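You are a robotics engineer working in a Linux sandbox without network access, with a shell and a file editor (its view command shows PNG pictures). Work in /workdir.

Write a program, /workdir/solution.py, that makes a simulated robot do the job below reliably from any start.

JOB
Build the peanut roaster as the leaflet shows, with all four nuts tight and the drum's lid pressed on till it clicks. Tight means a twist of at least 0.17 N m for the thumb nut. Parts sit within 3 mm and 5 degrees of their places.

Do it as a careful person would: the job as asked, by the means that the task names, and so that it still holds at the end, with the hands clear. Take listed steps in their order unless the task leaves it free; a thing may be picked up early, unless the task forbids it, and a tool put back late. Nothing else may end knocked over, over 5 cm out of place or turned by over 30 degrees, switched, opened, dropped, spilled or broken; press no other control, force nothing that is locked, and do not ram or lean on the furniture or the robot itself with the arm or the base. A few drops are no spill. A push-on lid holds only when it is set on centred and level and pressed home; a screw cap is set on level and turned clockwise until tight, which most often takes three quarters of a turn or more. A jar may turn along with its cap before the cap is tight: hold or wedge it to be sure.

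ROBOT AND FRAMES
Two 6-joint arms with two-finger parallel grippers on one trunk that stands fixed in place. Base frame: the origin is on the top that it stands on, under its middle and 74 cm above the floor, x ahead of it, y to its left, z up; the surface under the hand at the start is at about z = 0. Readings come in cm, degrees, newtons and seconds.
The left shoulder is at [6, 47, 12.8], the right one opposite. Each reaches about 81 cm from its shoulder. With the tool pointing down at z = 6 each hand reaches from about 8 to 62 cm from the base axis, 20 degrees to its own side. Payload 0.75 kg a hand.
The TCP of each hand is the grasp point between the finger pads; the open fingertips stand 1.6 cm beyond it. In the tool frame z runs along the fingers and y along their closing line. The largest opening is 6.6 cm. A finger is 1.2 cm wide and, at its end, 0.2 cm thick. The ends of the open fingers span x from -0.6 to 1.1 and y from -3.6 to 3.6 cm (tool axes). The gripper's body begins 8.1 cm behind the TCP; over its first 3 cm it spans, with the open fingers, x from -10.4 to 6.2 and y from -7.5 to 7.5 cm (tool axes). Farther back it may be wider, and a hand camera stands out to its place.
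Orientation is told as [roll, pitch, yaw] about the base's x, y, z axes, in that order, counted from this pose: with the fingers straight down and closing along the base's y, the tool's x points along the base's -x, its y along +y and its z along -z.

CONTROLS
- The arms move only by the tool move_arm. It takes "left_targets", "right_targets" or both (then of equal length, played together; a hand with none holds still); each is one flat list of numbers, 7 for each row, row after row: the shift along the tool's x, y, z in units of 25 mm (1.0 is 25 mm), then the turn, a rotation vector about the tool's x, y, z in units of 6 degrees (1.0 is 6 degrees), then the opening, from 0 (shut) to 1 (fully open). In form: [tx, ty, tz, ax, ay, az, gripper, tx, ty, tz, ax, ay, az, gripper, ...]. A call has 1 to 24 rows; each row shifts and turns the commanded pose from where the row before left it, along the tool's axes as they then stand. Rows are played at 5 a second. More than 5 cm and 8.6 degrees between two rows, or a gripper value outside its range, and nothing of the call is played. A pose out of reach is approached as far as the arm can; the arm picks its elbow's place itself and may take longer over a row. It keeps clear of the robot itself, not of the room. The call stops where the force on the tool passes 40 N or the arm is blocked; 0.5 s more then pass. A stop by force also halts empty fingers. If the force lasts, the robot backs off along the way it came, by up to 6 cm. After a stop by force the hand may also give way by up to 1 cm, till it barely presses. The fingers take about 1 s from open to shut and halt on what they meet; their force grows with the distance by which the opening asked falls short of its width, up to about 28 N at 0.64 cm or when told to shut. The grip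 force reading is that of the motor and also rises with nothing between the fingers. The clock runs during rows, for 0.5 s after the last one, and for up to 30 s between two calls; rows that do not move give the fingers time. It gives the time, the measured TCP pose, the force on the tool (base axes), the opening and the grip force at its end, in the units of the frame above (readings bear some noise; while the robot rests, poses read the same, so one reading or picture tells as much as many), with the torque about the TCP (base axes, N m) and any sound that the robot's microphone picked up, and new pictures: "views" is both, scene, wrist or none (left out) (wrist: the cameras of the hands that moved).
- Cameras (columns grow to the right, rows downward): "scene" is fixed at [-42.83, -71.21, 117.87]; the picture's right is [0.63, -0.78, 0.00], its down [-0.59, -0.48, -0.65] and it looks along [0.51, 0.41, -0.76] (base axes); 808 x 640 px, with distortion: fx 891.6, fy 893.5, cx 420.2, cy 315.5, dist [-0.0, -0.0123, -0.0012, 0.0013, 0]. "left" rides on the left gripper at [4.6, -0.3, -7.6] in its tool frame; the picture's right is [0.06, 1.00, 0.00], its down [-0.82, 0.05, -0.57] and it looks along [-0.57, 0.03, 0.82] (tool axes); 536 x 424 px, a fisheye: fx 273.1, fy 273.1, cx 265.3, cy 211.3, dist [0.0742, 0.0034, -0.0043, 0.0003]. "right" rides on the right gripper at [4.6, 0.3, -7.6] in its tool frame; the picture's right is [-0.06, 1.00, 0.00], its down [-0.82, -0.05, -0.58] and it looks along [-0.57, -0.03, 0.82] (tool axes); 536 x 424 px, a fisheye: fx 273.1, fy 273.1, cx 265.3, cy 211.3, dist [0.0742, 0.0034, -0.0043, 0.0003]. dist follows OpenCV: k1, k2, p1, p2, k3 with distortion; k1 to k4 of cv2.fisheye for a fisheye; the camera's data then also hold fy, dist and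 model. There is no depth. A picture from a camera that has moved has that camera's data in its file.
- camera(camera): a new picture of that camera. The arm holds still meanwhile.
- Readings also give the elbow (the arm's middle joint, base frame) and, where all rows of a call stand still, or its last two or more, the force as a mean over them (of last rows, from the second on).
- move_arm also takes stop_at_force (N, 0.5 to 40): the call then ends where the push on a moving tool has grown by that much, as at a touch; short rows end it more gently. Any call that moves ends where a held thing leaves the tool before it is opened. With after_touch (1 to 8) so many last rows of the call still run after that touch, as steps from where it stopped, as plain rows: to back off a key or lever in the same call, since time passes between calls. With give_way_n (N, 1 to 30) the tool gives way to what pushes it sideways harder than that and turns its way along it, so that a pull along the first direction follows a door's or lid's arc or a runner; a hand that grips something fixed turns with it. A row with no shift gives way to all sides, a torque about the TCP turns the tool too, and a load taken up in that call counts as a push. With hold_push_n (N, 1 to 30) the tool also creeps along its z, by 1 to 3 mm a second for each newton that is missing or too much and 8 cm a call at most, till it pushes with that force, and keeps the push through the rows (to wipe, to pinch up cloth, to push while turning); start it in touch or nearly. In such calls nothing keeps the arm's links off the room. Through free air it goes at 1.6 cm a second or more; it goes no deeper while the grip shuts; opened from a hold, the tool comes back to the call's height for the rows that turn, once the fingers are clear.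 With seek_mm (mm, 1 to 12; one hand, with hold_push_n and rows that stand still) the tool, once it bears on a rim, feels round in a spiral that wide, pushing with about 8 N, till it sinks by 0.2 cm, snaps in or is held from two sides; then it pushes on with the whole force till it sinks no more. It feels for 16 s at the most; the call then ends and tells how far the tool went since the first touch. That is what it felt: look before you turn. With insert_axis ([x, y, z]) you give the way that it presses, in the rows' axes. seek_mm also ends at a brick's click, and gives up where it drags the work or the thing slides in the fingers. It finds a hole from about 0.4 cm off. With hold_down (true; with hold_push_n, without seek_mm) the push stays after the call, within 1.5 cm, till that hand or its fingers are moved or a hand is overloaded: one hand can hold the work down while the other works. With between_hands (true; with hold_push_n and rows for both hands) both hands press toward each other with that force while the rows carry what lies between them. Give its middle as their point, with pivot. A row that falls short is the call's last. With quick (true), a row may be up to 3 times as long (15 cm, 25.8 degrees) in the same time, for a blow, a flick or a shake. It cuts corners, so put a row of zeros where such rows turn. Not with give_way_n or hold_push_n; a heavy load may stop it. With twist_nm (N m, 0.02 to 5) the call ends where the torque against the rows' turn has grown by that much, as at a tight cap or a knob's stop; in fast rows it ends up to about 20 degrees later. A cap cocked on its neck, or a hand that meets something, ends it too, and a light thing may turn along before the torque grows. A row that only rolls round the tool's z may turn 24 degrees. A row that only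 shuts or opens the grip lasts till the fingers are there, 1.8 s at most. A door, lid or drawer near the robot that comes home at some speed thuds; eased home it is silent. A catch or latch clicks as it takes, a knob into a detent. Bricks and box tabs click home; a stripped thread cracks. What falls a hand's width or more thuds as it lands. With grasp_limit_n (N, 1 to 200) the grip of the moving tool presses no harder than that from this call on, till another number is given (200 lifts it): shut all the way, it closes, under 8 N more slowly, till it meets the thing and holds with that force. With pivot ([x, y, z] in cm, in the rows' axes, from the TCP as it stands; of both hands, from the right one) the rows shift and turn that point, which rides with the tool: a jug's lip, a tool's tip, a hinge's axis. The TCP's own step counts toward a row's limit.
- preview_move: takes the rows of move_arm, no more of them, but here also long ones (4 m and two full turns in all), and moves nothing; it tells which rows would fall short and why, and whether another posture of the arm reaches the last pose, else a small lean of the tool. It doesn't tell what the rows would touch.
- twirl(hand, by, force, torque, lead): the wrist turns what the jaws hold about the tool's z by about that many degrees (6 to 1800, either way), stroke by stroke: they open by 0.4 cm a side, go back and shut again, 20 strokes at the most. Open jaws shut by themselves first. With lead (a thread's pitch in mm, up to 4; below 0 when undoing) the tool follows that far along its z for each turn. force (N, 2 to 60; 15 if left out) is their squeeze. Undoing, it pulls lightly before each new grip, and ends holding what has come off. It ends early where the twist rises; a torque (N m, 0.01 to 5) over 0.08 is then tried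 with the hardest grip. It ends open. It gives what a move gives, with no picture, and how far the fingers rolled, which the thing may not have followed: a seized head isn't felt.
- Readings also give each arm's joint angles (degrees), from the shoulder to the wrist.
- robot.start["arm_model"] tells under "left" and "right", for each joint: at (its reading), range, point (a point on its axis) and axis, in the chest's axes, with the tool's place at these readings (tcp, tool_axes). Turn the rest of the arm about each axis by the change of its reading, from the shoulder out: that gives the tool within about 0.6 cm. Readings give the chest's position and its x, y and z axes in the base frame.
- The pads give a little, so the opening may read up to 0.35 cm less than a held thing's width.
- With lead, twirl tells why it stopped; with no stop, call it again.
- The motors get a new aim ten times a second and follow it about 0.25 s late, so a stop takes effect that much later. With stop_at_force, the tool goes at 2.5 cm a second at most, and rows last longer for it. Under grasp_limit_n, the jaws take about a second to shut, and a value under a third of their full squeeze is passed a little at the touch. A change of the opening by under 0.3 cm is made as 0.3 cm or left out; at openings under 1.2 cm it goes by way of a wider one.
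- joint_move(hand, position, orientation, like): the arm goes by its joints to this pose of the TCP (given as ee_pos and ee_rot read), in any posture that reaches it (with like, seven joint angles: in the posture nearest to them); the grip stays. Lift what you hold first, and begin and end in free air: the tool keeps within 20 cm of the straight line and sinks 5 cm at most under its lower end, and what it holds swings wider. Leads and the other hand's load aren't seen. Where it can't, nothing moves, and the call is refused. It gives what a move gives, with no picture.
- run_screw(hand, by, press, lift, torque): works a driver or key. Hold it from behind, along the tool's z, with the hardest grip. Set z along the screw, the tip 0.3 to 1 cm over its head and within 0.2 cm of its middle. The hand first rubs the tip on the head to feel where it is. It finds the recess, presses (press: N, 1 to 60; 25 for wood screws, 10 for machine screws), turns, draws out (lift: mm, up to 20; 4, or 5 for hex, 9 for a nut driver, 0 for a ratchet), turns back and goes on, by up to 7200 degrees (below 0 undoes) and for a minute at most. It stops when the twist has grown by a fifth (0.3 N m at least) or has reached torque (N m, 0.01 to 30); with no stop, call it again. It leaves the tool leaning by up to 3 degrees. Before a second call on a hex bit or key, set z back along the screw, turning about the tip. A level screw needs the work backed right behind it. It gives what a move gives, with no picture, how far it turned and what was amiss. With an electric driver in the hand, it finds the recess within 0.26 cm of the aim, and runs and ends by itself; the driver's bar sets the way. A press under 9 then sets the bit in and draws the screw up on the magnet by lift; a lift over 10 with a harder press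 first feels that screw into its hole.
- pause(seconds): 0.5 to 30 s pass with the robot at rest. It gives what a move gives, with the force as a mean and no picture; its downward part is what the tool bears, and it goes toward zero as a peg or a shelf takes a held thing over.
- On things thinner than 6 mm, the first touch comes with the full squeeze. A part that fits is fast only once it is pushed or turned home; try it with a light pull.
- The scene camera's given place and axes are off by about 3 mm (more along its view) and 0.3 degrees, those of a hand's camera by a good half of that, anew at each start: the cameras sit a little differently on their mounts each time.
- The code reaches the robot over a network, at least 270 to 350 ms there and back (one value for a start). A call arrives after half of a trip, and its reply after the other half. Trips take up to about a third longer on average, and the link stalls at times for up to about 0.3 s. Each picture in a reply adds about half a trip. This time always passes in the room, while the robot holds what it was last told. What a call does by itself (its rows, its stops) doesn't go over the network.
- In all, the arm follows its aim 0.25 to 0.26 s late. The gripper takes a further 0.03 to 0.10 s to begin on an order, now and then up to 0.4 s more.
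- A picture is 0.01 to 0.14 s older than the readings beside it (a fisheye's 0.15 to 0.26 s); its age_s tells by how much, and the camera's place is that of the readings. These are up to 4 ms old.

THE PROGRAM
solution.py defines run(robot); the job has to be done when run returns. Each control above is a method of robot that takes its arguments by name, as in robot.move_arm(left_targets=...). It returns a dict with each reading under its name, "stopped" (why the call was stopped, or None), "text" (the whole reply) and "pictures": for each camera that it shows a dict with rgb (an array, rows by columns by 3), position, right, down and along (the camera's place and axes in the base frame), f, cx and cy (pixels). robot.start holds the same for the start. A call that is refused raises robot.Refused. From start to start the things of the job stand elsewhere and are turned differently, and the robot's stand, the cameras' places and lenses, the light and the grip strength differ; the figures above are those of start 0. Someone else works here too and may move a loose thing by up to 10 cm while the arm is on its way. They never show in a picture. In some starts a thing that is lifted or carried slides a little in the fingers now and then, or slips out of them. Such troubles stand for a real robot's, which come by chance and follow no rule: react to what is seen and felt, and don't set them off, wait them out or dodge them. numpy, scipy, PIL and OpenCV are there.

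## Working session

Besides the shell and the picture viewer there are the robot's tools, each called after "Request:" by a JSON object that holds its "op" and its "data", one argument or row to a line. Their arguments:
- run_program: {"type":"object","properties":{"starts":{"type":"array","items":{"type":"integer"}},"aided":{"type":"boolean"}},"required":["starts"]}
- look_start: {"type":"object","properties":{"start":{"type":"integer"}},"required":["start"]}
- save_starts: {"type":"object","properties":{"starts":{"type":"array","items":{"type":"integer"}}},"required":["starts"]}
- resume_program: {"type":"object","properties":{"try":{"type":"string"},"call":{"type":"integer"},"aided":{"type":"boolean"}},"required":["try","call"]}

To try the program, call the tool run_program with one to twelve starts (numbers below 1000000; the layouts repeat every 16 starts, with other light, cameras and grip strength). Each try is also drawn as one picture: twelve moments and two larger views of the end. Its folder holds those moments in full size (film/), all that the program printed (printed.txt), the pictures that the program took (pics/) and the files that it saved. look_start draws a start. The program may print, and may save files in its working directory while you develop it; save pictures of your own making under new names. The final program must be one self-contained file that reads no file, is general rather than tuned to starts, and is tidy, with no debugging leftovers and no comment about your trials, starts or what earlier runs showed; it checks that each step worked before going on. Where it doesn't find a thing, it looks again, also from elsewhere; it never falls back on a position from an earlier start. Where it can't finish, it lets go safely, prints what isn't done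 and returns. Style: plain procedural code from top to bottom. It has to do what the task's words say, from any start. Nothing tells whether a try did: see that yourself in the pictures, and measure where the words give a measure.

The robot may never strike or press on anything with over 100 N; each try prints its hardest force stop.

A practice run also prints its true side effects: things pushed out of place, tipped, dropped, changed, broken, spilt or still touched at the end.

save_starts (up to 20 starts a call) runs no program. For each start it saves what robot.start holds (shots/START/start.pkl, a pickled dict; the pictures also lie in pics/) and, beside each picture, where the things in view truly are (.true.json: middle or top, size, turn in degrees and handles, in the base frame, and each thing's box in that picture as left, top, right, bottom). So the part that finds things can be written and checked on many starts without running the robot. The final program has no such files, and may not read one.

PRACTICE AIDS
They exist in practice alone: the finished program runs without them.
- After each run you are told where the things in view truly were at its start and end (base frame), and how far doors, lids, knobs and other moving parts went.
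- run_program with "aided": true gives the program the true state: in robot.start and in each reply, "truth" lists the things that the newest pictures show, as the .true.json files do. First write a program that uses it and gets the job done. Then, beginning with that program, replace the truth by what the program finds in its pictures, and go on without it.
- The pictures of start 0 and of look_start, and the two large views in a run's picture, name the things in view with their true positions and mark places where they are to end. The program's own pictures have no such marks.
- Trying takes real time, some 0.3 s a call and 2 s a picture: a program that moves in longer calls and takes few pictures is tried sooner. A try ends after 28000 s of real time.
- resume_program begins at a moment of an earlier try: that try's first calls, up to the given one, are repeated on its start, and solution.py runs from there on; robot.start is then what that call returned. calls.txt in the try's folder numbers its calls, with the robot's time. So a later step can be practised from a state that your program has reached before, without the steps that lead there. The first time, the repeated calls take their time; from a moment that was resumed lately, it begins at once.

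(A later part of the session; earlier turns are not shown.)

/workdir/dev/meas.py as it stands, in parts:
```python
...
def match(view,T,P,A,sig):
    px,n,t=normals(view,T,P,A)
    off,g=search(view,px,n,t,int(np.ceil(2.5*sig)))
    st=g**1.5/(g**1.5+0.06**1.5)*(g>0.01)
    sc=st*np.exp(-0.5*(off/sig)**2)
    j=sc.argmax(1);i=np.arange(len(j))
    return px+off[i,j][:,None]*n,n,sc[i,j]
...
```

Request:
{"op": "run_program", "data": {
  "starts": [0,4,1,2],
  "aided": true
}}

```text
start 0: the program ran to its end; ended at 124 s after 71 calls; force stops 0; side effects: none; picture: runs/010_start0/film.png
truly, at the start (base frame, cm): roaster base middle [31.5, -2.0, 4.1], turned -90.0 degrees; ash pan middle [32.7, 45.4, 1.7], turned 82.0 degrees; grate bar middle [35.3, -18.5, 1.0], turned -14.0 degrees; grate bar middle [26.4, -44.2, 2.0], turned 29.0 degrees; grate bar middle [23.8, -18.3, 1.0], turned -152.0 degrees; grate bar middle [20.4, -35.0, 1.0], turned -90.0 degrees; long side panel middle [42.0, -22.4, 3.6], turned 0.0 degrees; short end panel middle [43.0, -30.0, 3.6], turned 0.0 degrees; red bridge middle [28.5, -55.0, 3.0], turned 62.0 degrees; brass bearing middle [30.6, 13.9, 2.4], turned -4.0 degrees; long side panel middle [42.0, -26.2, 3.6], turned 0.0 degrees; short end panel middle [43.0, -33.8, 3.6], turned 0.0 degrees; red bridge middle [43.2, -40.5, 4.0], turned 106.0 degrees; brass bearing middle [35.2, 17.0, 2.4], turned -90.0 degrees; roasting drum middle [46.5, 26.9, 7.6], turned -90.0 degrees; thumb nut middle [25.9, 16.9, 1.8], turned 33.0 degrees
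truly, at the end (base frame, cm): roaster base middle [31.5, -2.0, 4.1], turned -90.0 degrees; ash pan middle [32.7, 45.4, 1.7], turned 82.0 degrees; grate bar middle [35.3, -18.5, 1.0], turned -14.0 degrees; grate bar middle [26.4, -44.2, 2.0], turned 29.0 degrees; grate bar middle [23.8, -18.3, 1.0], turned -152.0 degrees; grate bar middle [20.4, -35.0, 1.0], turned -90.0 degrees; long side panel middle [37.3, -2.0, 3.6], turned 90.0 degrees; short end panel middle [43.9, -29.9, 3.6], turned 0.0 degrees; red bridge middle [28.5, -55.0, 3.0], turned 62.0 degrees; brass bearing middle [30.6, 13.9, 2.4], turned -4.0 degrees; long side panel middle [25.7, -2.0, 3.6], turned 90.0 degrees; short end panel middle [43.0, -33.8, 3.6], turned 0.0 degrees; red bridge middle [43.2, -40.5, 4.0], turned 106.0 degrees; brass bearing middle [35.2, 17.0, 2.4], turned -90.0 degrees; roasting drum middle [46.5, 26.9, 7.6], turned -90.0 degrees; thumb nut middle [25.9, 16.9, 1.8], turned 33.0 degrees
a92f91ab59 bas0.00 lea0.84 rac0.65 cra0.74 lon0.76 lon0.75 sho0.76 sho0.74 dru0.72 pan0.93 bri0.95 bri0.93 lid0.82 bea0.87 bea0.85 nut0.89 nut0.86 nut0.85 nut0.82 bar0.83 bar0.98 bar0.94 bar0.91
Traceback (most recent call last):
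  File "solution.py", line 1915, in run
    real_run(Logged(robot))
    ~~~~~~~~^^^^^^^^^^^^^^^
  File "solution.py", line 1882, in run
    pick(part, plan)
    ~~~~^^^^^^^^^^^^
  File "solution.py", line 1597, in pick
    rise(hand, 6)
    ~~~~^^^^^^^^^
  File "solution.py", line 1536, in rise
    check_grip(hand)
    ~~~~~~~~~~^^^^^^
  File "solution.py", line 1499, in check_grip
    raise Trouble("the %s slipped out" % held["part"]["kind"])
<run_path>.Trouble: the short slipped out

real 203 cpu 13

start 4: the program ran to its end; ended at 238 s after 140 calls; force stops 0; side effects: none; picture: runs/010_start4/film.png
truly, at the start (base frame, cm): roaster base middle [32.2, 0.3, 4.1], turned -87.0 degrees; ash pan middle [35.2, 38.8, 2.0], turned -90.0 degrees; grate bar middle [26.5, -40.2, 2.0], turned 35.0 degrees; grate bar middle [19.0, -23.6, 1.6], turned -137.0 degrees; grate bar middle [47.9, -47.2, 1.0], turned 164.0 degrees; grate bar middle [18.2, -13.5, 1.0], turned 6.0 degrees; long side panel middle [42.0, -17.4, 3.6], turned 0.0 degrees; short end panel middle [43.0, -25.0, 3.6], turned 0.0 degrees; red bridge middle [39.7, -33.7, 4.0], turned -85.0 degrees; brass bearing middle [18.9, 37.4, 1.4], turned 88.0 degrees; long side panel middle [42.0, -21.2, 3.6], turned 0.0 degrees; short end panel middle [43.0, -28.8, 3.6], turned 0.0 degrees; red bridge middle [48.5, -38.1, 4.0], turned -94.0 degrees; brass bearing middle [35.2, 22.0, 2.4], turned -90.0 degrees; roasting drum middle [46.5, 31.9, 7.6], turned -90.0 degrees; thumb nut middle [34.1, 50.5, 0.8], turned -9.0 degrees
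truly, at the end (base frame, cm): roaster base middle [32.2, 0.3, 4.1], turned -87.0 degrees; ash pan middle [35.2, 38.8, 2.0], turned -90.0 degrees; grate bar middle [26.5, -40.2, 2.0], turned 35.0 degrees; grate bar middle [19.0, -23.6, 1.6], turned -137.0 degrees; grate bar middle [47.9, -47.2, 1.0], turned 164.0 degrees; grate bar middle [18.2, -13.5, 1.0], turned 6.0 degrees; long side panel middle [38.0, 0.7, 3.6], turned 93.0 degrees; short end panel middle [31.7, 9.1, 3.6], turned 3.0 degrees; red bridge middle [39.7, -33.7, 4.0], turned -85.0 degrees; brass bearing middle [18.9, 37.4, 1.4], turned 88.0 degrees; long side panel middle [26.4, -0.1, 3.6], turned 93.0 degrees; short end panel middle [32.8, -8.4, 3.6], turned 3.0 degrees; red bridge middle [48.5, -38.1, 4.0], turned -94.0 degrees; brass bearing middle [35.2, 22.0, 2.4], turned -90.0 degrees; roasting drum middle [46.5, 31.9, 7.6], turned -90.0 degrees; thumb nut middle [34.1, 50.5, 0.8], turned -9.0 degrees
93927d0bf3 bas0.00 lea0.78 rac0.69 cra0.67 lon0.70 lon0.69 sho0.71 sho0.80 dru0.73 pan0.91 bri0.89 bri0.93 lid0.80 bea0.82 bea0.80 nut0.80 nut0.84 nut0.90 nut0.81 bar1.01 bar0.99 bar0.89 bar0.98
real 398 cpu 22

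start 1: the program ran to its end; ended at 261 s after 136 calls; force stops 0; side effects: roaster side b is still touched; picture: runs/010_start1/film.png
truly, at the start (base frame, cm): roaster base middle [30.6, 2.9, 4.1], turned -89.0 degrees; ash pan middle [36.0, 47.9, 1.9], turned -93.0 degrees; grate bar middle [23.7, -39.4, 2.0], turned -20.0 degrees; grate bar middle [27.4, -14.4, 1.7], turned 61.0 degrees; grate bar middle [15.3, -14.7, 1.0], turned -50.0 degrees; grate bar middle [19.9, -30.8, 1.2], turned -41.0 degrees; long side panel middle [42.0, -17.5, 3.6], turned 0.0 degrees; short end panel middle [43.0, -25.1, 3.6], turned 0.0 degrees; red bridge middle [33.7, -48.8, 3.0], turned 66.0 degrees; brass bearing middle [15.8, 25.4, 1.4], turned 145.0 degrees; long side panel middle [42.0, -21.3, 3.6], turned 0.0 degrees; short end panel middle [43.0, -28.9, 3.6], turned 0.0 degrees; red bridge middle [46.0, -34.3, 4.0], turned -96.0 degrees; brass bearing middle [35.2, 22.0, 2.4], turned -90.0 degrees; roasting drum middle [46.5, 31.9, 7.6], turned -90.0 degrees; thumb nut middle [19.4, 45.2, 0.8], turned -115.0 degrees
truly, at the end (base frame, cm): roaster base middle [30.7, 2.9, 4.1], turned -89.0 degrees; ash pan middle [36.0, 47.9, 1.9], turned -93.0 degrees; grate bar middle [23.7, -39.4, 2.0], turned -20.0 degrees; grate bar middle [27.4, -14.4, 1.7], turned 60.0 degrees; grate bar middle [15.3, -14.7, 1.0], turned -50.0 degrees; grate bar middle [19.9, -30.8, 1.2], turned -41.0 degrees; long side panel middle [36.5, 3.0, 7.7], turned 91.0 degrees; short end panel middle [43.0, -25.0, 3.6], turned 0.0 degrees; red bridge middle [33.7, -48.8, 3.0], turned 66.0 degrees; brass bearing middle [15.8, 25.4, 1.4], turned 145.0 degrees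; long side panel middle [24.5, 5.5, 10.7], turned 94.0 degrees; short end panel middle [43.0, -28.8, 3.6], turned 0.0 degrees; red bridge middle [46.0, -34.3, 4.0], turned -96.0 degrees; roasting drum middle [46.5, 31.9, 7.6], turned -90.0 degrees; thumb nut middle [19.4, 45.2, 0.8], turned -115.0 degrees; thumb nut middle [24.9, 51.2, 0.8], turned 110.0 degrees
de8c1e3441 bas0.00 lea0.77 rac0.64 cra0.70 lon0.72 lon0.57 sho0.67 sho0.68 dru0.55 pan0.83 bri0.83 bri0.87 lid0.79 bea0.76 bea0.69 nut0.79 nut0.76 nut0.73 nut0.72 bar0.95 bar0.92 bar0.89 bar0.91
real 444 cpu 81

start 2: the program ran to its end; ended at 270 s after 149 calls; force stops 0; side effects: none; picture: runs/010_start2/film.png
truly, at the start (base frame, cm): roaster base middle [30.8, 3.0, 4.1], turned -89.0 degrees; ash pan middle [35.6, 36.9, 2.0], turned 96.0 degrees; grate bar middle [44.2, -39.0, 2.0], turned 166.0 degrees; grate bar middle [33.4, -37.5, 2.0], turned 97.0 degrees; grate bar middle [22.2, -11.1, 1.0], turned -164.0 degrees; grate bar middle [16.8, -23.9, 1.0], turned -47.0 degrees; long side panel middle [42.0, -17.3, 3.6], turned 0.0 degrees; short end panel middle [43.0, -25.0, 3.6], turned 0.0 degrees; red bridge middle [26.3, -30.5, 4.0], turned -17.0 degrees; brass bearing middle [42.8, 11.3, 1.4], turned 33.0 degrees; long side panel middle [42.0, -21.2, 3.6], turned 0.0 degrees; short end panel middle [43.0, -28.8, 3.6], turned 0.0 degrees; red bridge middle [51.6, -47.2, 0.9], turned 88.0 degrees; brass bearing middle [35.2, 22.0, 2.4], turned -90.0 degrees; roasting drum middle [46.5, 31.9, 7.6], turned -90.0 degrees; thumb nut middle [32.1, 17.9, 1.8], turned 63.0 degrees
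truly, at the end (base frame, cm): roaster base middle [30.9, 3.0, 4.1], turned -89.0 degrees; ash pan middle [35.6, 36.9, 2.0], turned 96.0 degrees; grate bar middle [44.2, -39.0, 2.0], turned 166.0 degrees; grate bar middle [33.4, -37.5, 2.0], turned 97.0 degrees; grate bar middle [22.2, -11.1, 1.0], turned -164.0 degrees; grate bar middle [16.8, -23.9, 1.0], turned -47.0 degrees; long side panel middle [36.7, 3.0, 3.6], turned 91.0 degrees; short end panel middle [30.9, -5.8, 3.6], turned 1.0 degrees; red bridge middle [26.3, -30.5, 4.0], turned -17.0 degrees; brass bearing middle [42.8, 11.3, 1.4], turned 33.0 degrees; long side panel middle [25.1, 2.9, 3.6], turned 91.0 degrees; short end panel middle [43.0, -28.8, 3.6], turned 0.0 degrees; red bridge middle [51.6, -47.2, 0.9], turned 88.0 degrees; brass bearing middle [35.2, 22.0, 2.4], turned -90.0 degrees; roasting drum middle [46.5, 31.9, 7.6], turned -90.0 degrees; thumb nut middle [32.1, 17.9, 1.8], turned 63.0 degrees
e8d63d6c41 bas0.00 lea0.80 rac0.66 cra0.66 lon0.73 lon0.73 sho0.68 sho0.72 dru0.72 pan0.90 bri0.92 bri0.95 lid0.89 bea0.86 bea0.75 nut0.83 nut0.88 nut0.82 nut0.88 bar0.99 bar0.99 bar0.93 bar0.93
real 440 cpu 69
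```

```bash
cd /workdir && cat > dev/n.sh <<'E'
#!/bin/sh
# compact notes
grep -v -E '  cam | base |  off' /workdir/runs/$1/notes.txt | sed -E 's/ +/ /g; s/\[ /[/g; s/ \]/]/g; s/ aim-q.* dq/ dq/' | cut -c1-${2:-200}
E
chmod +x dev/n.sh; dev/n.sh 010_start0
```

```text
[1 1s] PICK long right [41.37 -22.65 1.06]
[3 4s] look long merit 0.84 0.57 moved [-0.01 0.1 -0.01 0.03 -0.36 -0.21]
[5 8s] reach long [0. 0.02 -0.08 0.01 0.39 -0.41] [-0.3, 0.1, 2.4]
[6 10s] shut long 0.24 28.60
[10 20s] q [54.49 42.5 42.56 3.88 93.63 -35.19]
[12 20s] held long 0.62 1721 grip change [0.11 0.1 0.09 0.56 0.52 0.61]
[14 27s] near [0.01 -0.02 5.69 -0.04 -0.26 -0.06] [4.2, 7.1, -0.7] [0.02 -2.17 1.03 0.43 -0.8 -0.06]
[15 29s] slide None 0.69 -> [-0.06 0.02 5.37 0.05 -0.07 -0.13] F [3.2, 5.4, -0.8] dq [0.01 0.06 0.51 -0.03 -0.36 0.07] ([6.4, 11.6], 1)
[16 30s] slide None 0.37 -> [-0.1 0.06 5.32 0.16 0.04 -0.03] F [1.3, 2.7, -0.1] dq [-0. 0.03 0.04 0.03 0.08 -0.1] ([6.4, 11.5], 1)
[17 32s] slide None 0.32 -> [-0.09 0.06 5.32 0.16 0.04 -0.03] F [-0.4, 0.9, -0.6] dq [0.01 0.02 -0.04 -0. 0.02 0.01] ([6.4, 11.5], 1)
[18 33s] slide None 0.32 -> [-0.04 0.06 5.3 0.15 -0.07 -0.12] F [-0.4, 1.0, 0.1] dq [0. 0.01 0.03 0.06 -0.13 0.09] ([6.3, 11.5], 1)
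[19 35s] slide None 0.30 -> [-0.08 0.09 5.11 0.34 0.23 -0.22] F [-4.0, -6.8, 0.2] dq [0.01 0.3 -0.16 -0.01 0.21 0.11] ([6.2, 11.3], 1)
[20 36s] slide None 0.25 -> [-0.04 0.06 5.1 0.35 0.24 -0.13] F [-0.5, -0.7, 3.1] dq [-0. 0.16 -0.27 0. 0.12 -0.09] ([6.2, 11.3], 1)
[22 36s] held long 0.58 1678 grip change [-0.06 -0.02 -0.1 0.08 0.14 0.2]
[23 39s] slide [0. 0.25 0.] 0.03 -> [-0.01 0.49 5.19 -0.53 0.57 -0.04] F [3.1, 5.8, 10.0] dq [0.32 -0.32 0.58 -0.77 -0.55 -0.05] ([6.2, 11.3], 0)
[24 41s] slide [0. -0.25 0.] 0.03 -> [-0.06 0. 5.11 -1.79 0.96 0.72] F [-6.0, -6.6, 1.3] dq [0.12 0.19 -0.16 -1.27 -0.42 -0.6] ([6.0, 11.3], 1)
[25 43s] slide [0.1 -0.25 0.] 0.03 -> [-0.06 -0.14 4.63 -2.18 1.41 -0.37] F [-0.8, -1.9, 3.9] dq [0.12 0.52 -0. -0.57 -0.33 1.24] ([5.6, 10.7], 1)
[27 43s] held long 0.52 1630 grip change [-0.04 0.01 0.01 -0.28 -0.99 0.44]
[27 43s] ENDS [8.38 -0.23 4.54] [-8.32 -0. 4.66]
[28 46s] home [0.01 -0.01 2.78 -0.41 -0.22 -0.5] [0.6, 1.6, 0.8] ([3.7, 9.0], 1)
[29 49s] home [0.12 -0.01 -0.01 -0.56 -0.76 -0.44] [-3.4, -3.4, 1.8] ([1.0, 6.1], 0)
[33 52s] RESULT long 0.68 [-0.06 0.02 -0.07 0.35 -0.17 0.31]
[33 52s] PICK long right [41.38 -26.44 1.09]
[35 57s] look long merit 0.90 0.62 moved [-0.06 0.08 -0.01 -0.14 -0.03 -0.1]
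[37 62s] reach long [0.01 0.05 0.02 -0.01 -0.22 -0.23] [0.1, 1.0, 2.3]
[38 63s] shut long 0.24 27.90
[43 80s] q [65.73 26.68 69.21 4.1 81.72 -23.47]
[45 80s] held long 0.59 1730 grip change [-0.04 0.04 0.31 -0.3 -0.95 0.18]
[47 86s] near [-0.14 -0.03 5.5 -0.01 0.34 -0.03] [0.6, -0.1, 1.3] [-0.13 -0.21 0.27 0.51 -0.5 -0.09]
[48 88s] slide None 0.50 -> [-0.09 -0.03 5.27 0.1 0.24 0.] F [-1.6, -4.1, 3.5] dq [-0.05 0.16 0.17 0.14 -0.38 -0.1] ([6.2, 11.3], 0)
[49 89s] slide None 0.25 -> [-0.09 -0.04 5.26 0.1 0.24 0.01] F [-0.1, -0.7, 5.9] dq [-0.01 0.01 -0. 0. -0.01 -0.01] ([6.2, 11.3], 0)
[51 89s] held long 0.64 1672 grip change [-0.06 -0.02 0.03 0.02 -0.65 0.16]
[52 92s] slide [0. 0.25 0.] 0.03 -> [0.03 0.39 5.22 -0.42 -0.21 0.05] F [-4.8, -6.5, 8.8] dq [0.21 0.04 -0.05 -0.55 0. 0.03] ([6.2, 11.3], 0)
[53 94s] slide [0. -0.25 0.] 0.03 -> [0.08 -0.07 4.83 -1.74 0.26 0.15] F [-4.1, -6.6, 4.3] dq [0.23 0.59 -0.18 -1.42 -0.45 0.41] ([5.6, 11.1], 2)
[55 94s] held long 0.60 1630 grip change [0.01 0.01 0.01 -1. -2.13 -0.26]
[55 94s] ENDS [8.54 0.09 5.1] [-8.15 -0.02 4.55]
[56 98s] slide [-0.12 0.1 0.69] 0.00 -> [0.01 0.05 4.53 -0.91 -1.16 0.68] F [-0.5, 3.6, 0.0] dq [0.16 0.27 0.16 -0.46 0.14 -0.04] ([5.3, 10.8], 2)
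[57 100s] slide [-0.12 -0.1 -0.69] 0.15 -> [-0.01 0.07 4.53 -1.28 -1.01 -0.12] F [0.2, 5.7, 0.1] dq [0.19 -0.01 0.03 -0.37 0.03 1.07] ([5.3, 10.8], 3)
[59 100s] held long 0.64 1659 grip change [0.01 0.01 0.02 1.35 -0.55 -0.16]
[59 100s] ENDS [8.37 0.02 4.73] [-8.32 -0.02 4.28]
[60 103s] home [0.01 0.05 2.58 -0.15 -0.1 0.15] [-2.4, -4.3, -1.4] ([3.6, 8.7], 0)
[61 106s] home [0.03 0.05 -0.02 0.04 -0.22 0.33] [0.1, 0.2, 12.0] ([1.0, 6.1], 0)
[65 109s] RESULT long 0.64 [0.15 0.07 -0.12 0.23 0.22 0.06]
[65 109s] PICK short right [42.38 -30.24 1.11]
[67 116s] look short merit 1.05 0.71 moved [0.06 0.15 -0.06 -0.4 0.2 0.07]
[69 120s] reach short [0.04 0.08 0.03 0.16 0.15 -0.12] [0.6, 0.6, 2.4]
[70 121s] shut short 0.21 28.10
[71 121s] STOPPED move_arm stopped in row 5 (right hand): the held thing left the tool; the commanded pose is now the measured one
```

```bash
cd /workdir && dev/n.sh 010_start1 | sed -E 's/ dq \[[^]]*\]//' | head -110
```

```text
[39 61s] PICK long right [41.67 -17.61 0.99]
[41 94s] look long merit 0.89 0.57 moved [0.04 0.05 0.02 -0.53 0.83 -0.27]
[43 98s] reach long [-0.09 0.07 -0.09 -0.24 -0.15 -0.03] [0.8, -0.5, 2.1]
[44 99s] shut long 0.24 24.40
[48 110s] q [55.58 41.67 44.97 10.57 79.88 -37.88]
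[50 110s] held long 0.59 1535 grip change [0.13 0.01 -0.04 -0.26 -1.4 0.2]
[52 115s] near [-0.1 0.07 5.48 0.04 -0.12 -0.16] [5.4, 8.8, -1.0] [0.13 -2.18 0.84 0.43 -0.49 -0.12]
[53 116s] slide None 0.48 -> [-0.05 0.08 5.51 -0.06 -0.22 -0.19] F [3.9, 7.0, -0.2] ([6.5, 11.6], 0)
[54 118s] slide None 0.51 -> [-0.1 0.12 5.24 0.03 -0.12 -0.25] F [3.3, 4.1, -0.6] ([6.2, 11.4], 0)
[55 119s] slide None 0.25 -> [-0.22 0.21 5.25 0.22 0.09 -0.2] F [-1.6, -3.4, -2.0] ([6.2, 11.4], 0)
[57 119s] held long 0.54 1605 grip change [-0.06 -0.04 -0.04 -0.03 0.13 0.16]
[58 123s] slide [0. 0.25 0.] 0.03 -> [0.17 -0.02 5.75 -1.48 -0.47 0.32] F [0.4, 1.4, -0.3] ([6.7, 11.9], 2)
[59 124s] slide [0. -0.25 0.] 0.03 -> [-0.05 -0.13 5.32 -1.72 0.02 -0.11] F [3.1, 3.7, 0.0] ([6.2, 11.4], 2)
[60 126s] slide [0.1 -0.25 0.] 0.03 -> [0.05 -0.35 5.41 -2.29 -0.22 -0.06] F [-1.8, -2.3, -1.8] ([6.3, 11.5], 3)
[61 128s] slide [0.1 0.25 0.] 0.03 -> [-0.13 0.23 5.34 -0.96 0.26 0.09] F [-0.2, -0.5, -1.7] ([6.2, 11.5], 1)
[62 129s] slide [-0.1 0.25 0.] 0.03 -> [-0.15 0.45 5.33 -0.39 0.29 -0.17] F [-3.2, -4.7, -3.2] ([6.2, 11.5], 1)
[63 131s] slide [-0.1 -0.25 0.] 0.03 -> [-0.06 -0.4 5.53 -2.39 0.08 0.11] F [-1.1, -1.3, -0.4] ([6.5, 11.6], 3)
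[64 132s] slide [0.05 -0.25 0.] 0.03 -> [0.11 -0.33 5.73 -2.27 -0.32 0.12] F [-4.0, -6.1, -1.7] ([6.7, 11.8], 3)
[65 134s] slide [0.05 0.25 0.] 0.03 -> [-0.14 0.32 5.53 -0.68 0.27 -0.25] F [0.6, 1.4, -1.4] ([6.4, 11.6], 1)
[66 136s] slide [-0.05 0.25 0.] 0.03 -> [0.11 0.34 5.56 -0.65 -0.33 -0.24] F [0.9, 1.5, -0.4] ([6.5, 11.7], 1)
[67 138s] slide [-0.05 -0.25 0.] 0.03 -> [-0.06 -0.35 5.72 -2.31 0.18 0.11] F [0.2, -0.4, 0.9] ([6.6, 11.8], 3)
[68 139s] slide [0.15 -0.25 0.] 0.03 -> [0.21 -0.32 5.66 -2.19 -0.51 -0.35] F [1.1, 2.2, 1.5] ([6.6, 11.8], 2)
[69 141s] slide [0.15 0.25 0.] 0.03 -> [-0.03 0.36 5.42 -0.55 -0.02 0.19] F [-1.9, -4.1, -1.1] ([6.3, 11.5], 1)
[70 143s] slide [-0.15 0.25 0.] 0.03 -> [-0.07 0.24 5.36 -0.95 0.16 0.19] F [1.5, 3.4, 0.4] ([6.3, 11.5], 1)
[71 144s] slide [-0.15 -0.25 0.] 0.03 -> [-0.11 -0.19 5.35 -2.22 0.39 0.16] F [-2.1, -3.2, -2.1] ([6.2, 11.5], 3)
[73 144s] held long 0.55 1565 grip change [0.1 0.04 -0.03 -0.11 -0.18 -0.29]
[73 144s] ENDS [8.13 -0.14 5.33] [-8.57 -0.25 5.39]
[73 144s] FAILED long
[78 161s] q [56.09 43.08 42.25 9.15 82.01 -37.52]
[80 161s] held long 0.58 1644 grip change [-0.03 -0.01 0.07 0.13 0.03 0.19]
[82 167s] near [0.04 -0.06 5.91 -0.13 -0.14 -0.18] [4.8, 7.0, -1.0] [0.15 -1.76 0.82 0.65 -0.62 -0.44]
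[83 170s] slide None 0.91 -> [0.03 0.06 5.68 -0.03 0.06 0.15] F [-2.7, -3.9, -2.3] ([6.7, 11.9], 0)
[84 172s] slide None 0.68 -> [0.07 0.03 5.69 -0.12 -0.04 0.13] F [-1.8, -3.9, -0.9] ([6.7, 11.8], 0)
[85 174s] slide None 0.69 -> [0.07 -0. 5.2 0.15 0.37 0.11] F [-4.2, -6.1, -0.4] ([6.2, 11.3], 0)
[86 175s] slide None 0.25 -> [0.1 -0.02 5.19 0.15 0.27 0.11] F [-2.5, -3.7, 2.6] ([6.2, 11.3], 0)
[88 175s] held long 0.55 1597 grip change [-0.01 -0. -0.09 -0.13 -0.52 0.05]
[89 179s] slide [0. 0.25 0.] 0.03 -> [0.1 0.45 5.28 -0.24 0.22 -0.14] F [-1.3, -1.3, 9.6] ([6.2, 11.3], 0)
[90 181s] slide [0. -0.25 0.] 0.03 -> [0.03 -0.1 5.03 -1.91 0.73 0.06] F [-0.9, -1.2, 3.9] ([5.9, 11.1], 2)
[92 181s] held long 0.53 1496 grip change [-0.07 -0.02 0.02 -0.49 -0.91 -0.05]
[92 181s] ENDS [8.5 -0.06 5.05] [-8.2 -0.14 5.]
[93 185s] home [-0.03 -0.11 4.23 -0.24 -0.6 -0.21] [-5.2, -9.8, 17.5] ([4.4, 11.1], 5)
[94 187s] home [0.77 -0.16 3.06 -1.2 -2.67 -0.32] [-6.3, -9.9, 23.9] ([4.3, 11.1], 6)
[98 191s] RESULT long 0.34 [0.01 -0.27 -0.19 -2.77 1.34 -0.41]
[98 191s] PICK long right [41.66 -21.46 0.99]
[100 196s] look long merit 0.95 0.57 moved [-0. 0.32 -0.02 1.77 -0.61 -0.15]
[102 200s] reach long [-0.24 0.24 0.13 -0.6 -0.5 0.15] [0.0, 0.9, 2.4]
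[104 204s] reach long [-0.08 0.05 0.05 -0.19 -0.22 0.08] [0.6, -0.5, 2.1]
[105 206s] shut long 0.24 23.90
[110 221s] q [69.27 37.52 51.07 1.75 88.69 -23.74]
[112 221s] held long 0.57 1719 grip change [-0.12 0. -0.06 -0.13 0.49 0.32]
[114 227s] near [0.4 -0.13 5.73 -0.21 -0.59 0.2] [-0.6, 0.3, 0.6] [-0.12 3.86 -7.08 0.98 6.66 -0.16]
[115 229s] slide None 0.73 -> [0.32 -0.14 4.95 0.05 0.23 0.21] F [-2.2, -7.1, 1.1] ([5.7, 11.3], 2)
[116 230s] slide None 0.25 -> [0.36 -0.14 4.9 0.05 0.23 0.31] F [-0.6, -0.2, 1.4] ([5.6, 11.3], 2)
[118 230s] held long 0.58 1687 grip change [-0.09 -0.02 -0.05 -0.47 -2.71 -0.13]
[119 236s] slide [0. 0.25 0.] 0.03 -> [2.52 0.03 4.56 -2.02 -5.74 1.56] F [-4.0, -2.1, 0.2] ([4.3, 11.7], 8)
[121 236s] held long 0.47 1757 grip change [0.03 0.07 0.09 0.28 -2.86 -0.65]
[121 236s] ENDS [10.9 0.46 5.73] [-5.6 -0.25 3.25]
[121 236s] FAILED long
[125 243s] q [69.79 42.25 42.23 -0.37 97.43 -22.85]
[127 243s] held long 0.58 1761 grip change [0.08 0. -0.02 0.13 -0.44 0.9]
[129 250s] near [0.4 -0.11 5.26 -0.14 0.01 0.18] [0.4, 1.3, 1.7] [-0.15 4.97 -9.07 1.02 7.61 -0.08]
[130 251s] slide None 0.25 -> [0.36 -0.09 4.98 0.05 0.22 0.07] F [-3.0, -7.9, 0.5] ([5.8, 11.3], 2)
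[132 251s] held long 0.58 1721 grip change [-0.04 -0.04 -0.04 -0.22 -2.13 -0.27]
[133 257s] slide [0. 0.25 0.] 0.03 -> [2.95 0.05 4.25 -2.49 -6.2 1.72] F [-5.7, -7.4, -2.3] ([3.7, 11.9], 11)
[135 257s] held long 0.49 1865 grip change [0.03 0.02 0.04 0.58 -5.44 -0.35]
[135 257s] ENDS [11.39 0.43 5.94] [-4.95 -0.33 2.59]
[135 257s] FAILED long
```

```bash
cd /workdir && cat > dev/calls.py <<'E'
import pickle,sys,numpy as np,re
np.set_printoptions(suppress=True,linewidth=220,precision=2)
L=pickle.load(open(f'/workdir/runs/{sys.argv[1]}/log.pkl','rb'));a,b=int(sys.argv[2]),int(sys.argv[3]);key=sys.argv[4] if len(sys.argv)>4 else None
for i,(n,kw,r) in enumerate(L['calls']):
    if a<=i+1<=b:
        hs=[h for h in('left','right') if h+'_targets' in kw or kw.get('hand')==h]
        extra=[l for l in r.get('text','').split('\n') if not re.match(r'(left|right)_|time|chest|(left|right) joints allow',l)]
        print(i+1,n,r.get('time'),{k:(v if 'targets' not in k else len(v)//7) for k,v in kw.items() if k!='views'},extra if n!='camera' else '',r.get('refused',''))
        for h in hs:
            if h+'_ee_pos' in r: print('    ',h,r[h+'_ee_pos'],r[h+'_ee_rot'],'F',r[h+'_ft_force'],'T',r[h+'_ft_torque'],'w',r[h+'_grip_width'],r[h+'_finger_force'],r[h+'_joint angles'])
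        if key and n!='camera':
            for t in r.get('truth') or []:
                if key in t['name']: print('      ',{k:v for k,v in t.items() if k not in('size','box')})
E
python dev/calls.py 010_start0 69 71 short; python - <<'E'
import pickle,glob,re,collections
for f in sorted(glob.glob('/workdir/runs/0{}*/log.pkl'.format('10')))+sorted(glob.glob('/workdir/runs/009*/log.pkl')):
    L=pickle.load(open(f,'rb'))
    for i,(n,kw,r) in enumerate(L['calls']):
        extra=[l for l in r.get('text','').split('\n') if not re.match(r'(left|right)_|time|chest|(left|right) joints allow',l)]
        if extra and n!='camera': print(f[14:24],i+1,extra)
E
```

```text
69 move_arm 119.7 {'right_targets': 4} [] 
     right [44.85, -29.55, 5.38] [5.4, 15.2, -1.1] F [0.6, 0.6, 2.4] T [-0.09, 0.09, 0.0] w 2.55 0.0 [19.4, 27.6, 0.0, 86.0, 10.5, 79.0, 18.0]
       {'name': 'short end panel', 'centre': [43.0, -30.0, 3.6], 'yaw': 0.0, 'tilt': 0, 'foot_top_z': [1.0, 6.1]}
       {'name': 'short end panel', 'centre': [43.0, -33.8, 3.6], 'yaw': 0.0, 'tilt': 0, 'foot_top_z': [1.0, 6.1]}
70 move_arm 121.1 {'right_targets': 1} [] 
     right [44.85, -29.64, 5.27] [5.2, 15.1, -1.1] F [0.1, -0.6, 1.2] T [0.02, -0.01, 0.01] w 0.21 28.1 [19.3, 27.6, 0.0, 86.2, 10.3, 78.7, 18.0]
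       {'name': 'short end panel', 'centre': [43.0, -30.0, 3.6], 'yaw': 0.0, 'tilt': 0, 'foot_top_z': [1.0, 6.1]}
       {'name': 'short end panel', 'centre': [43.0, -33.8, 3.6], 'yaw': 0.0, 'tilt': 0, 'foot_top_z': [1.0, 6.1]}
71 move_arm 123.6 {'right_targets': 5} ['stopped in row 5 (right hand): the held thing left the tool; the commanded pose is now the measured one'] 
     right [44.98, -29.62, 11.71] [5.5, 14.7, -0.8] F [-1.4, -0.3, -1.3] T [0.03, -0.03, -0.04] w 0.0 21.9 [19.3, 23.5, 0.0, 79.9, 10.2, 88.6, 19.4]
       {'name': 'short end panel', 'centre': [43.9, -29.9, 3.6], 'yaw': 0.0, 'tilt': 2, 'foot_top_z': [1.0, 6.1]}
       {'name': 'short end panel', 'centre': [43.0, -33.8, 3.6], 'yaw': 0.0, 'tilt': 0, 'foot_top_z': [1.0, 6.1]}
010_start0 71 ['stopped in row 5 (right hand): the held thing left the tool; the commanded pose is now the measured one']
010_start1 95 ["right hand out of reach, approached as far as the arm can: row 1 (row 1: the arm can't take that pose from this posture; short by 0.0 cm and 3.0 degrees)"]
009_start4 11 ['stopped in row 5 (left hand): the held thing left the tool; the commanded pose is now the measured one']
```

```bash
cd /workdir && (dev/n.sh 010_start2; dev/n.sh 010_start4) | sed -E 's/ dq \[[^]]*\]//; s/ F \[[^]]*\]//' | grep -v -E 'look |reach |shut |held ' | cut -c1-150
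```

```text
[39 59s] PICK long right [41.63 -17.57 0.99]
[48 108s] q [57.26 42.6 44.26 5.62 79.65 -34.42]
[52 113s] near [-0.11 -0.05 5.34 0.12 0.15 -0.28] [5.3, 8.0, 0.0] [0.12 -1.76 0.72 0.39 -0.57 -0.13]
[53 114s] slide None 0.34 -> [-0.03 -0.05 5.24 0.03 -0.25 -0.44] ([6.2, 11.3], 0)
[54 116s] slide None 0.25 -> [-0.17 0.15 5.26 0.32 0.04 -0.15] ([6.2, 11.3], 0)
[57 119s] slide [0. 0.25 0.] 0.03 -> [-0.02 0.01 5.43 -1.15 -0.41 0.09] ([6.4, 11.5], 1)
[58 120s] slide [0. -0.25 0.] 0.03 -> [0.16 -0.18 5.48 -1.62 -0.92 0.03] ([6.3, 11.6], 2)
[59 121s] slide [0.1 -0.25 0.] 0.03 -> [0.06 -0.32 5.45 -1.82 -0.69 -0.41] ([6.4, 11.6], 2)
[60 123s] slide [0.1 0.25 0.] 0.03 -> [0.06 0.28 5.6 -0.56 -0.62 0.34] ([6.5, 11.7], 1)
[61 124s] slide [-0.1 0.25 0.] 0.03 -> [-0.06 0.2 5.59 -0.66 -0.39 -0.18] ([6.5, 11.6], 1)
[62 126s] slide [-0.1 -0.25 0.] 0.03 -> [-0.09 -0.11 5.69 -1.54 -0.22 0.22] ([6.6, 11.7], 2)
[63 127s] slide [0.05 -0.25 0.] 0.03 -> [-0.13 -0.28 5.76 -1.93 -0.13 0.23] ([6.6, 11.8], 2)
[64 129s] slide [0.05 0.25 0.] 0.03 -> [-0.12 0.34 5.74 -0.37 -0.19 -0.07] ([6.6, 11.8], 0)
[65 131s] slide [-0.05 0.25 0.] 0.03 -> [0.12 0.16 5.78 -0.75 -0.79 -0.2] ([6.7, 11.9], 1)
[66 132s] slide [-0.05 -0.25 0.] 0.03 -> [-0.03 -0.32 5.75 -2.02 -0.42 0.08] ([6.7, 11.8], 2)
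[67 134s] slide [0.15 -0.25 0.] 0.03 -> [0.14 -0.34 5.78 -2.01 -0.82 -0.04] ([6.6, 11.9], 2)
[68 136s] slide [0.15 0.25 0.] 0.03 -> [0.26 0.24 5.8 -0.75 -1.11 0.18] ([6.6, 12.0], 1)
[69 137s] slide [-0.15 0.25 0.] 0.03 -> [-0.15 0.28 5.74 -0.47 0.01 -0.08] ([6.6, 11.8], 1)
[70 139s] slide [-0.15 -0.25 0.] 0.03 -> [-0.1 0.09 5.7 -1.35 0.19 0.3] ([6.6, 11.8], 1)
[72 139s] ENDS [8.17 0.17 5.68] [-8.53 0.08 5.71]
[72 139s] FAILED long
[77 156s] q [57.65 44.45 40.2 4.43 83.03 -33.75]
[81 162s] near [-0.02 -0.11 5.68 -0.19 -0.43 -0.22] [0.4, 2.8, 1.5] [0.17 -0.22 0.9 0.19 -0.33 -0.21]
[82 164s] slide None 0.68 -> [-0.14 -0.03 5.21 0.1 0.17 -0.04] ([6.2, 11.3], 0)
[83 166s] slide None 0.25 -> [-0.13 -0.04 5.21 0.1 0.17 -0.04] ([6.2, 11.3], 0)
[86 169s] slide [0. 0.25 0.] 0.03 -> [0.02 0.32 5.22 -0.26 -0.51 -0.08] ([6.2, 11.3], 0)
[87 171s] slide [0. -0.25 0.] 0.03 -> [0.01 -0.03 4.77 -1.34 0.16 0.46] ([5.7, 10.9], 1)
[89 171s] ENDS [8.4 -0.04 4.74] [-8.3 -0.05 4.77]
[90 174s] home [0.05 0.01 2.8 -0.2 -0.12 0.05] [1.3, 1.0, 1.8] ([3.8, 8.9], 0)
[91 176s] home [0.03 -0.02 0.04 -0.21 -0.23 0.13] [0.4, -0.4, 1.0] ([1.0, 6.1], 0)
[95 179s] RESULT long 0.58 [-0.07 0.08 -0.11 1.27 -0.15 0.11]
[95 179s] PICK long right [41.59 -21.38 1.06]
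[105 205s] q [70.59 40.5 46.22 -2.87 92.1 -20.54]
[109 211s] near [0.01 0.03 5.75 0.1 -0.23 0.07] [0.6, -0.1, 0.4] [0.11 -0.37 1.37 0.35 -0.87 -0.06]
[110 213s] slide None 0.75 -> [-0.09 0.1 5.17 0.3 0.07 0.03] ([6.2, 11.3], 0)
[111 214s] slide None 0.25 -> [-0.1 0.1 5.16 0.4 0.36 0.16] ([6.2, 11.3], 0)
[114 217s] slide [0. 0.25 0.] 0.03 -> [-0.02 0.53 5.23 -0.05 -0.01 0.19] ([6.2, 11.3], 0)
[115 219s] slide [0. -0.25 0.] 0.03 -> [0.04 -0.06 4.85 -1.86 0.11 0.07] ([5.7, 11.0], 2)
[117 219s] ENDS [8.44 0.02 4.95] [-8.26 -0.03 4.68]
[118 223s] home [-0.01 0.06 2.69 -0.13 0.17 0.06] [-1.1, -4.2, -0.7] ([3.7, 8.9], 1)
[119 225s] home [0.05 0.03 -0.02 -0.06 -0.22 -0.08] [0.5, 0.4, 6.8] ([1.0, 6.1], 0)
[123 228s] RESULT long 0.59 [0.2 0.05 -0.02 0.77 -1.16 -0.18]
[123 228s] skip short
[123 228s] PICK short right [42.6 -25.19 1.08]
[132 248s] q [59.79 25.89 71.47 -2.45 81.04 58.73]
[136 254s] near [0.03 -0.04 5.49 -0.14 0.28 -0.13] [-0.8, -1.5, -0.9] [0.22 -0.4 1.4 0.12 -0.94 -0.3]
[137 256s] slide None 0.49 -> [-0.05 -0.13 5.21 -0.33 0.37 0.05] ([6.2, 11.3], 0)
[138 257s] slide None 0.25 -> [-0.05 -0.13 5.21 -0.33 0.37 0.05] ([6.2, 11.3], 0)
[141 260s] slide [0. 0.25 0.] 0.03 -> [-0.08 -0.02 4.81 -1.58 -0.02 0.02] ([5.8, 10.9], 1)
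[143 260s] ENDS [5.27 -0.03 4.81] [-5.43 -0.04 4.78]
[144 264s] home [-0.07 -0.06 2.69 -0.17 0.14 0.25] [1.2, 1.3, 0.6] ([3.7, 8.8], 0)
[145 266s] home [-0.08 0.02 -0.01 -0. 0.19 0.16] [-0.5, 0.5, 6.8] ([1.0, 6.1], 0)
[149 269s] RESULT short 0.66 [0.04 0.14 -0.01 1.47 0.06 -0.05]
[1 3s] PICK long right [42.03 -17.46 1.07]
[12 26s] q [54.06 39.35 49.59 7.1 79.08 -37.85]
[16 33s] near [-0.05 -0.03 5.56 0.12 0.07 -0.05] [0.4, 1.6, 0.4] [0.12 -0.31 1.01 0.59 -0.84 -0.29]
[17 35s] slide None 0.56 -> [-0.02 -0.01 5.22 0.11 -0.03 0.02] ([6.2, 11.3], 0)
[18 36s] slide None 0.25 -> [-0.02 -0.04 5.22 0.31 0.16 0.09] ([6.2, 11.3], 1)
[21 40s] slide [0. 0.25 0.] 0.03 -> [-0.06 0.43 5.17 -0.22 0.04 -0.07] ([6.2, 11.3], 1)
[22 42s] slide [0. -0.25 0.] 0.03 -> [-0.06 -0.16 4.67 -1.96 0.7 0.19] ([5.7, 10.9], 1)
[24 42s] ENDS [8.29 -0.15 4.63] [-8.41 -0.19 4.73]
[25 45s] home [-0.02 -0.14 2.68 -0.18 -0.15 -0.03] [0.5, 0.2, 2.0] ([3.7, 8.8], 1)
[26 48s] home [-0.02 -0.11 -0.02 -0.11 -0.34 -0.09] [-0.2, 0.6, 7.1] ([1.0, 6.1], 1)
[30 51s] RESULT long 0.58 [-0.12 -0.07 -0.09 -1. -0.2 0.07]
[30 51s] PICK long right [42.01 -21.1 1.03]
[40 78s] q [68.01 33.76 57.92 -2.71 87.28 -23.09]
[44 84s] near [-0.06 -0.16 5.5 -0.02 0.18 -0.38] [0.0, 0.8, 1.3] [0.16 -0.17 0.7 0.42 -0.49 -0.12]
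[45 86s] slide None 0.50 -> [-0.06 -0.13 5.28 -0.02 0.18 -0.3] ([6.2, 11.5], 1)
[46 87s] slide None 0.28 -> [-0.1 -0.11 5.19 0.09 0.38 -0.39] ([6.2, 11.3], 0)
[47 88s] slide None 0.25 -> [-0.1 -0.11 5.19 0.09 0.38 -0.39] ([6.2, 11.3], 0)
[50 92s] slide [0. 0.25 0.] 0.03 -> [0.08 0.34 5.38 -0.52 -0.21 -0.06] ([6.2, 11.3], 0)
[51 94s] slide [0. -0.25 0.] 0.03 -> [0.07 0.22 5.38 -1.8 0.27 -0.02] ([6.2, 11.3], 1)
[52 96s] slide [0.1 -0.25 0.] 0.03 -> [-0.05 -0.15 4.6 -2.36 1.11 -0.1] ([5.3, 10.7], 2)
[54 96s] ENDS [8.35 -0.1 4.78] [-8.35 -0.07 4.36]
[55 99s] home [-0.01 -0.02 2.66 -0.12 0.06 -0.14] [-3.1, -7.6, -2.2] ([3.5, 8.7], 0)
[56 102s] home [-0.02 -0.01 0.14 -0.08 -0.34 -0.13] [0.8, 2.1, 12.7] ([1.0, 6.1], 0)
[60 105s] RESULT long 0.69 [0.02 0.16 -0.09 1.51 0.8 0.12]
[60 105s] PICK short right [43. -25.09 1.03]
[72 134s] q [76.5 56.02 21.6 -30.87 91.63 71.25]
[76 139s] near [0.11 -0.11 5.39 -0.15 -0.08 0.05] [2.9, 12.7, -0.4] [0.08 -2.84 1.62 0.13 -0.84 0.66]
[77 141s] slide None 0.39 -> [0.14 -0.14 5.35 0.01 -0.29 0.03] ([6.2, 11.4], 1)
[78 142s] slide None 0.35 -> [0.13 -0.23 5.39 -0.24 -0.28 -0.02] ([6.2, 11.5], 1)
[79 144s] slide None 0.39 -> [0.1 -0.26 5.27 -0.32 -0.18 -0.08] ([6.1, 11.3], 1)
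[80 145s] slide None 0.25 -> [0.14 -0.2 5.62 -0.08 -0.29 0.] ([6.5, 11.7], 1)
[83 148s] slide [0. 0.25 0.] 0.03 -> [0.04 -0.12 5.09 -1.1 -0.44 -0.06] ([6.0, 11.2], 1)
[85 148s] ENDS [5.36 -0.15 5.13] [-5.33 -0.12 5.04]
[86 152s] slide [-0.12 -0.1 -1.07] 0.00 -> [-0.08 -0.09 5.14 -0.8 -0.2 -0.91] ([6.1, 11.2], 0)
[87 154s] slide [-0.12 0.1 1.07] 0.15 -> [-0.21 0.07 5.36 -1.6 0.1 1.34] ([6.3, 11.5], 1)
[89 154s] ENDS [5.19 0.19 5.35] [-5.5 -0.08 5.36]
[89 154s] FAILED short
[94 169s] q [77.18 52.27 28.98 -32.78 87.48 73.93]
[98 174s] near [0.17 -0.15 5.48 0.15 -0.34 -0.14] [2.1, 8.6, -1.1] [0.17 -2.31 0.63 0.19 -0.3 0.38]
[99 176s] slide None 0.48 -> [0.19 -0.09 5.75 0.46 -0.45 -0.41] ([6.6, 11.9], 1)
[100 178s] slide None 0.75 -> [0.19 -0.12 5.77 0.38 -0.45 -0.36] ([6.6, 11.9], 1)
[101 180s] slide None 0.77 -> [0.21 -0.19 5.28 -0.1 -0.53 -0.03] ([6.2, 11.3], 0)
[102 181s] slide None 0.25 -> [0.21 -0.18 5.28 -0.09 -0.53 0.07] ([6.2, 11.3], 0)
[105 184s] slide [0. 0.25 0.] 0.03 -> [0.04 -0.03 4.88 -1.47 0.17 -0.37] ([5.8, 11.0], 1)
[107 184s] ENDS [5.35 0.01 4.64] [-5.35 0.01 4.69]
[108 188s] home [-0.09 -0. 2.92 0.67 -0.41 0.25] [3.4, 12.9, 0.3] ([4.1, 9.3], 2)
[109 191s] home [-0.04 0.05 0.1 0.59 -0.46 0.32] [-1.2, 0.3, 2.3] ([1.3, 6.5], 1)
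[113 194s] RESULT short 0.69 [-0.09 -0.02 0.03 -0.29 0.21 -0.1]
[113 194s] PICK short right [42.98 -28.8 1.09]
[122 213s] q [55.72 24. 73.64 -2.62 81.87 55.]
[126 219s] near [0.07 -0.13 5.58 -0.07 0.28 0.08] [-0.2, 0.1, 1.5] [0.13 -0.09 1.02 0.32 -0.89 0.17]
[127 221s] slide None 0.58 -> [0.07 -0.1 5.1 -0.17 0.38 0.06] ([6.2, 11.3], 1)
[128 222s] slide None 0.25 -> [0.07 -0.1 5.1 -0.17 0.38 0.06] ([6.2, 11.3], 1)
[131 226s] slide [0. 0.25 0.] 0.03 -> [0.01 0.19 5.19 -0.92 0.13 0.05] ([6.2, 11.3], 2)
[132 227s] slide [0. -0.25 0.] 0.03 -> [-0.03 -0.25 4.73 -2.32 0.39 0.08] ([5.7, 10.9], 1)
[134 227s] ENDS [5.28 -0.24 4.57] [-5.42 -0.29 4.75]
[135 231s] home [-0.03 -0.13 2.45 -0.15 0.07 0.1] [3.7, 5.6, 0.2] ([3.5, 8.7], 2)
[136 233s] home [0.01 -0.08 -0.1 -0.08 0.02 0.25] [-1.4, -0.4, 7.3] ([1.0, 6.1], 1)
[140 237s] RESULT short 0.64 [0.12 -0.03 -0.02 -0.42 -0.59 -0.2]
```

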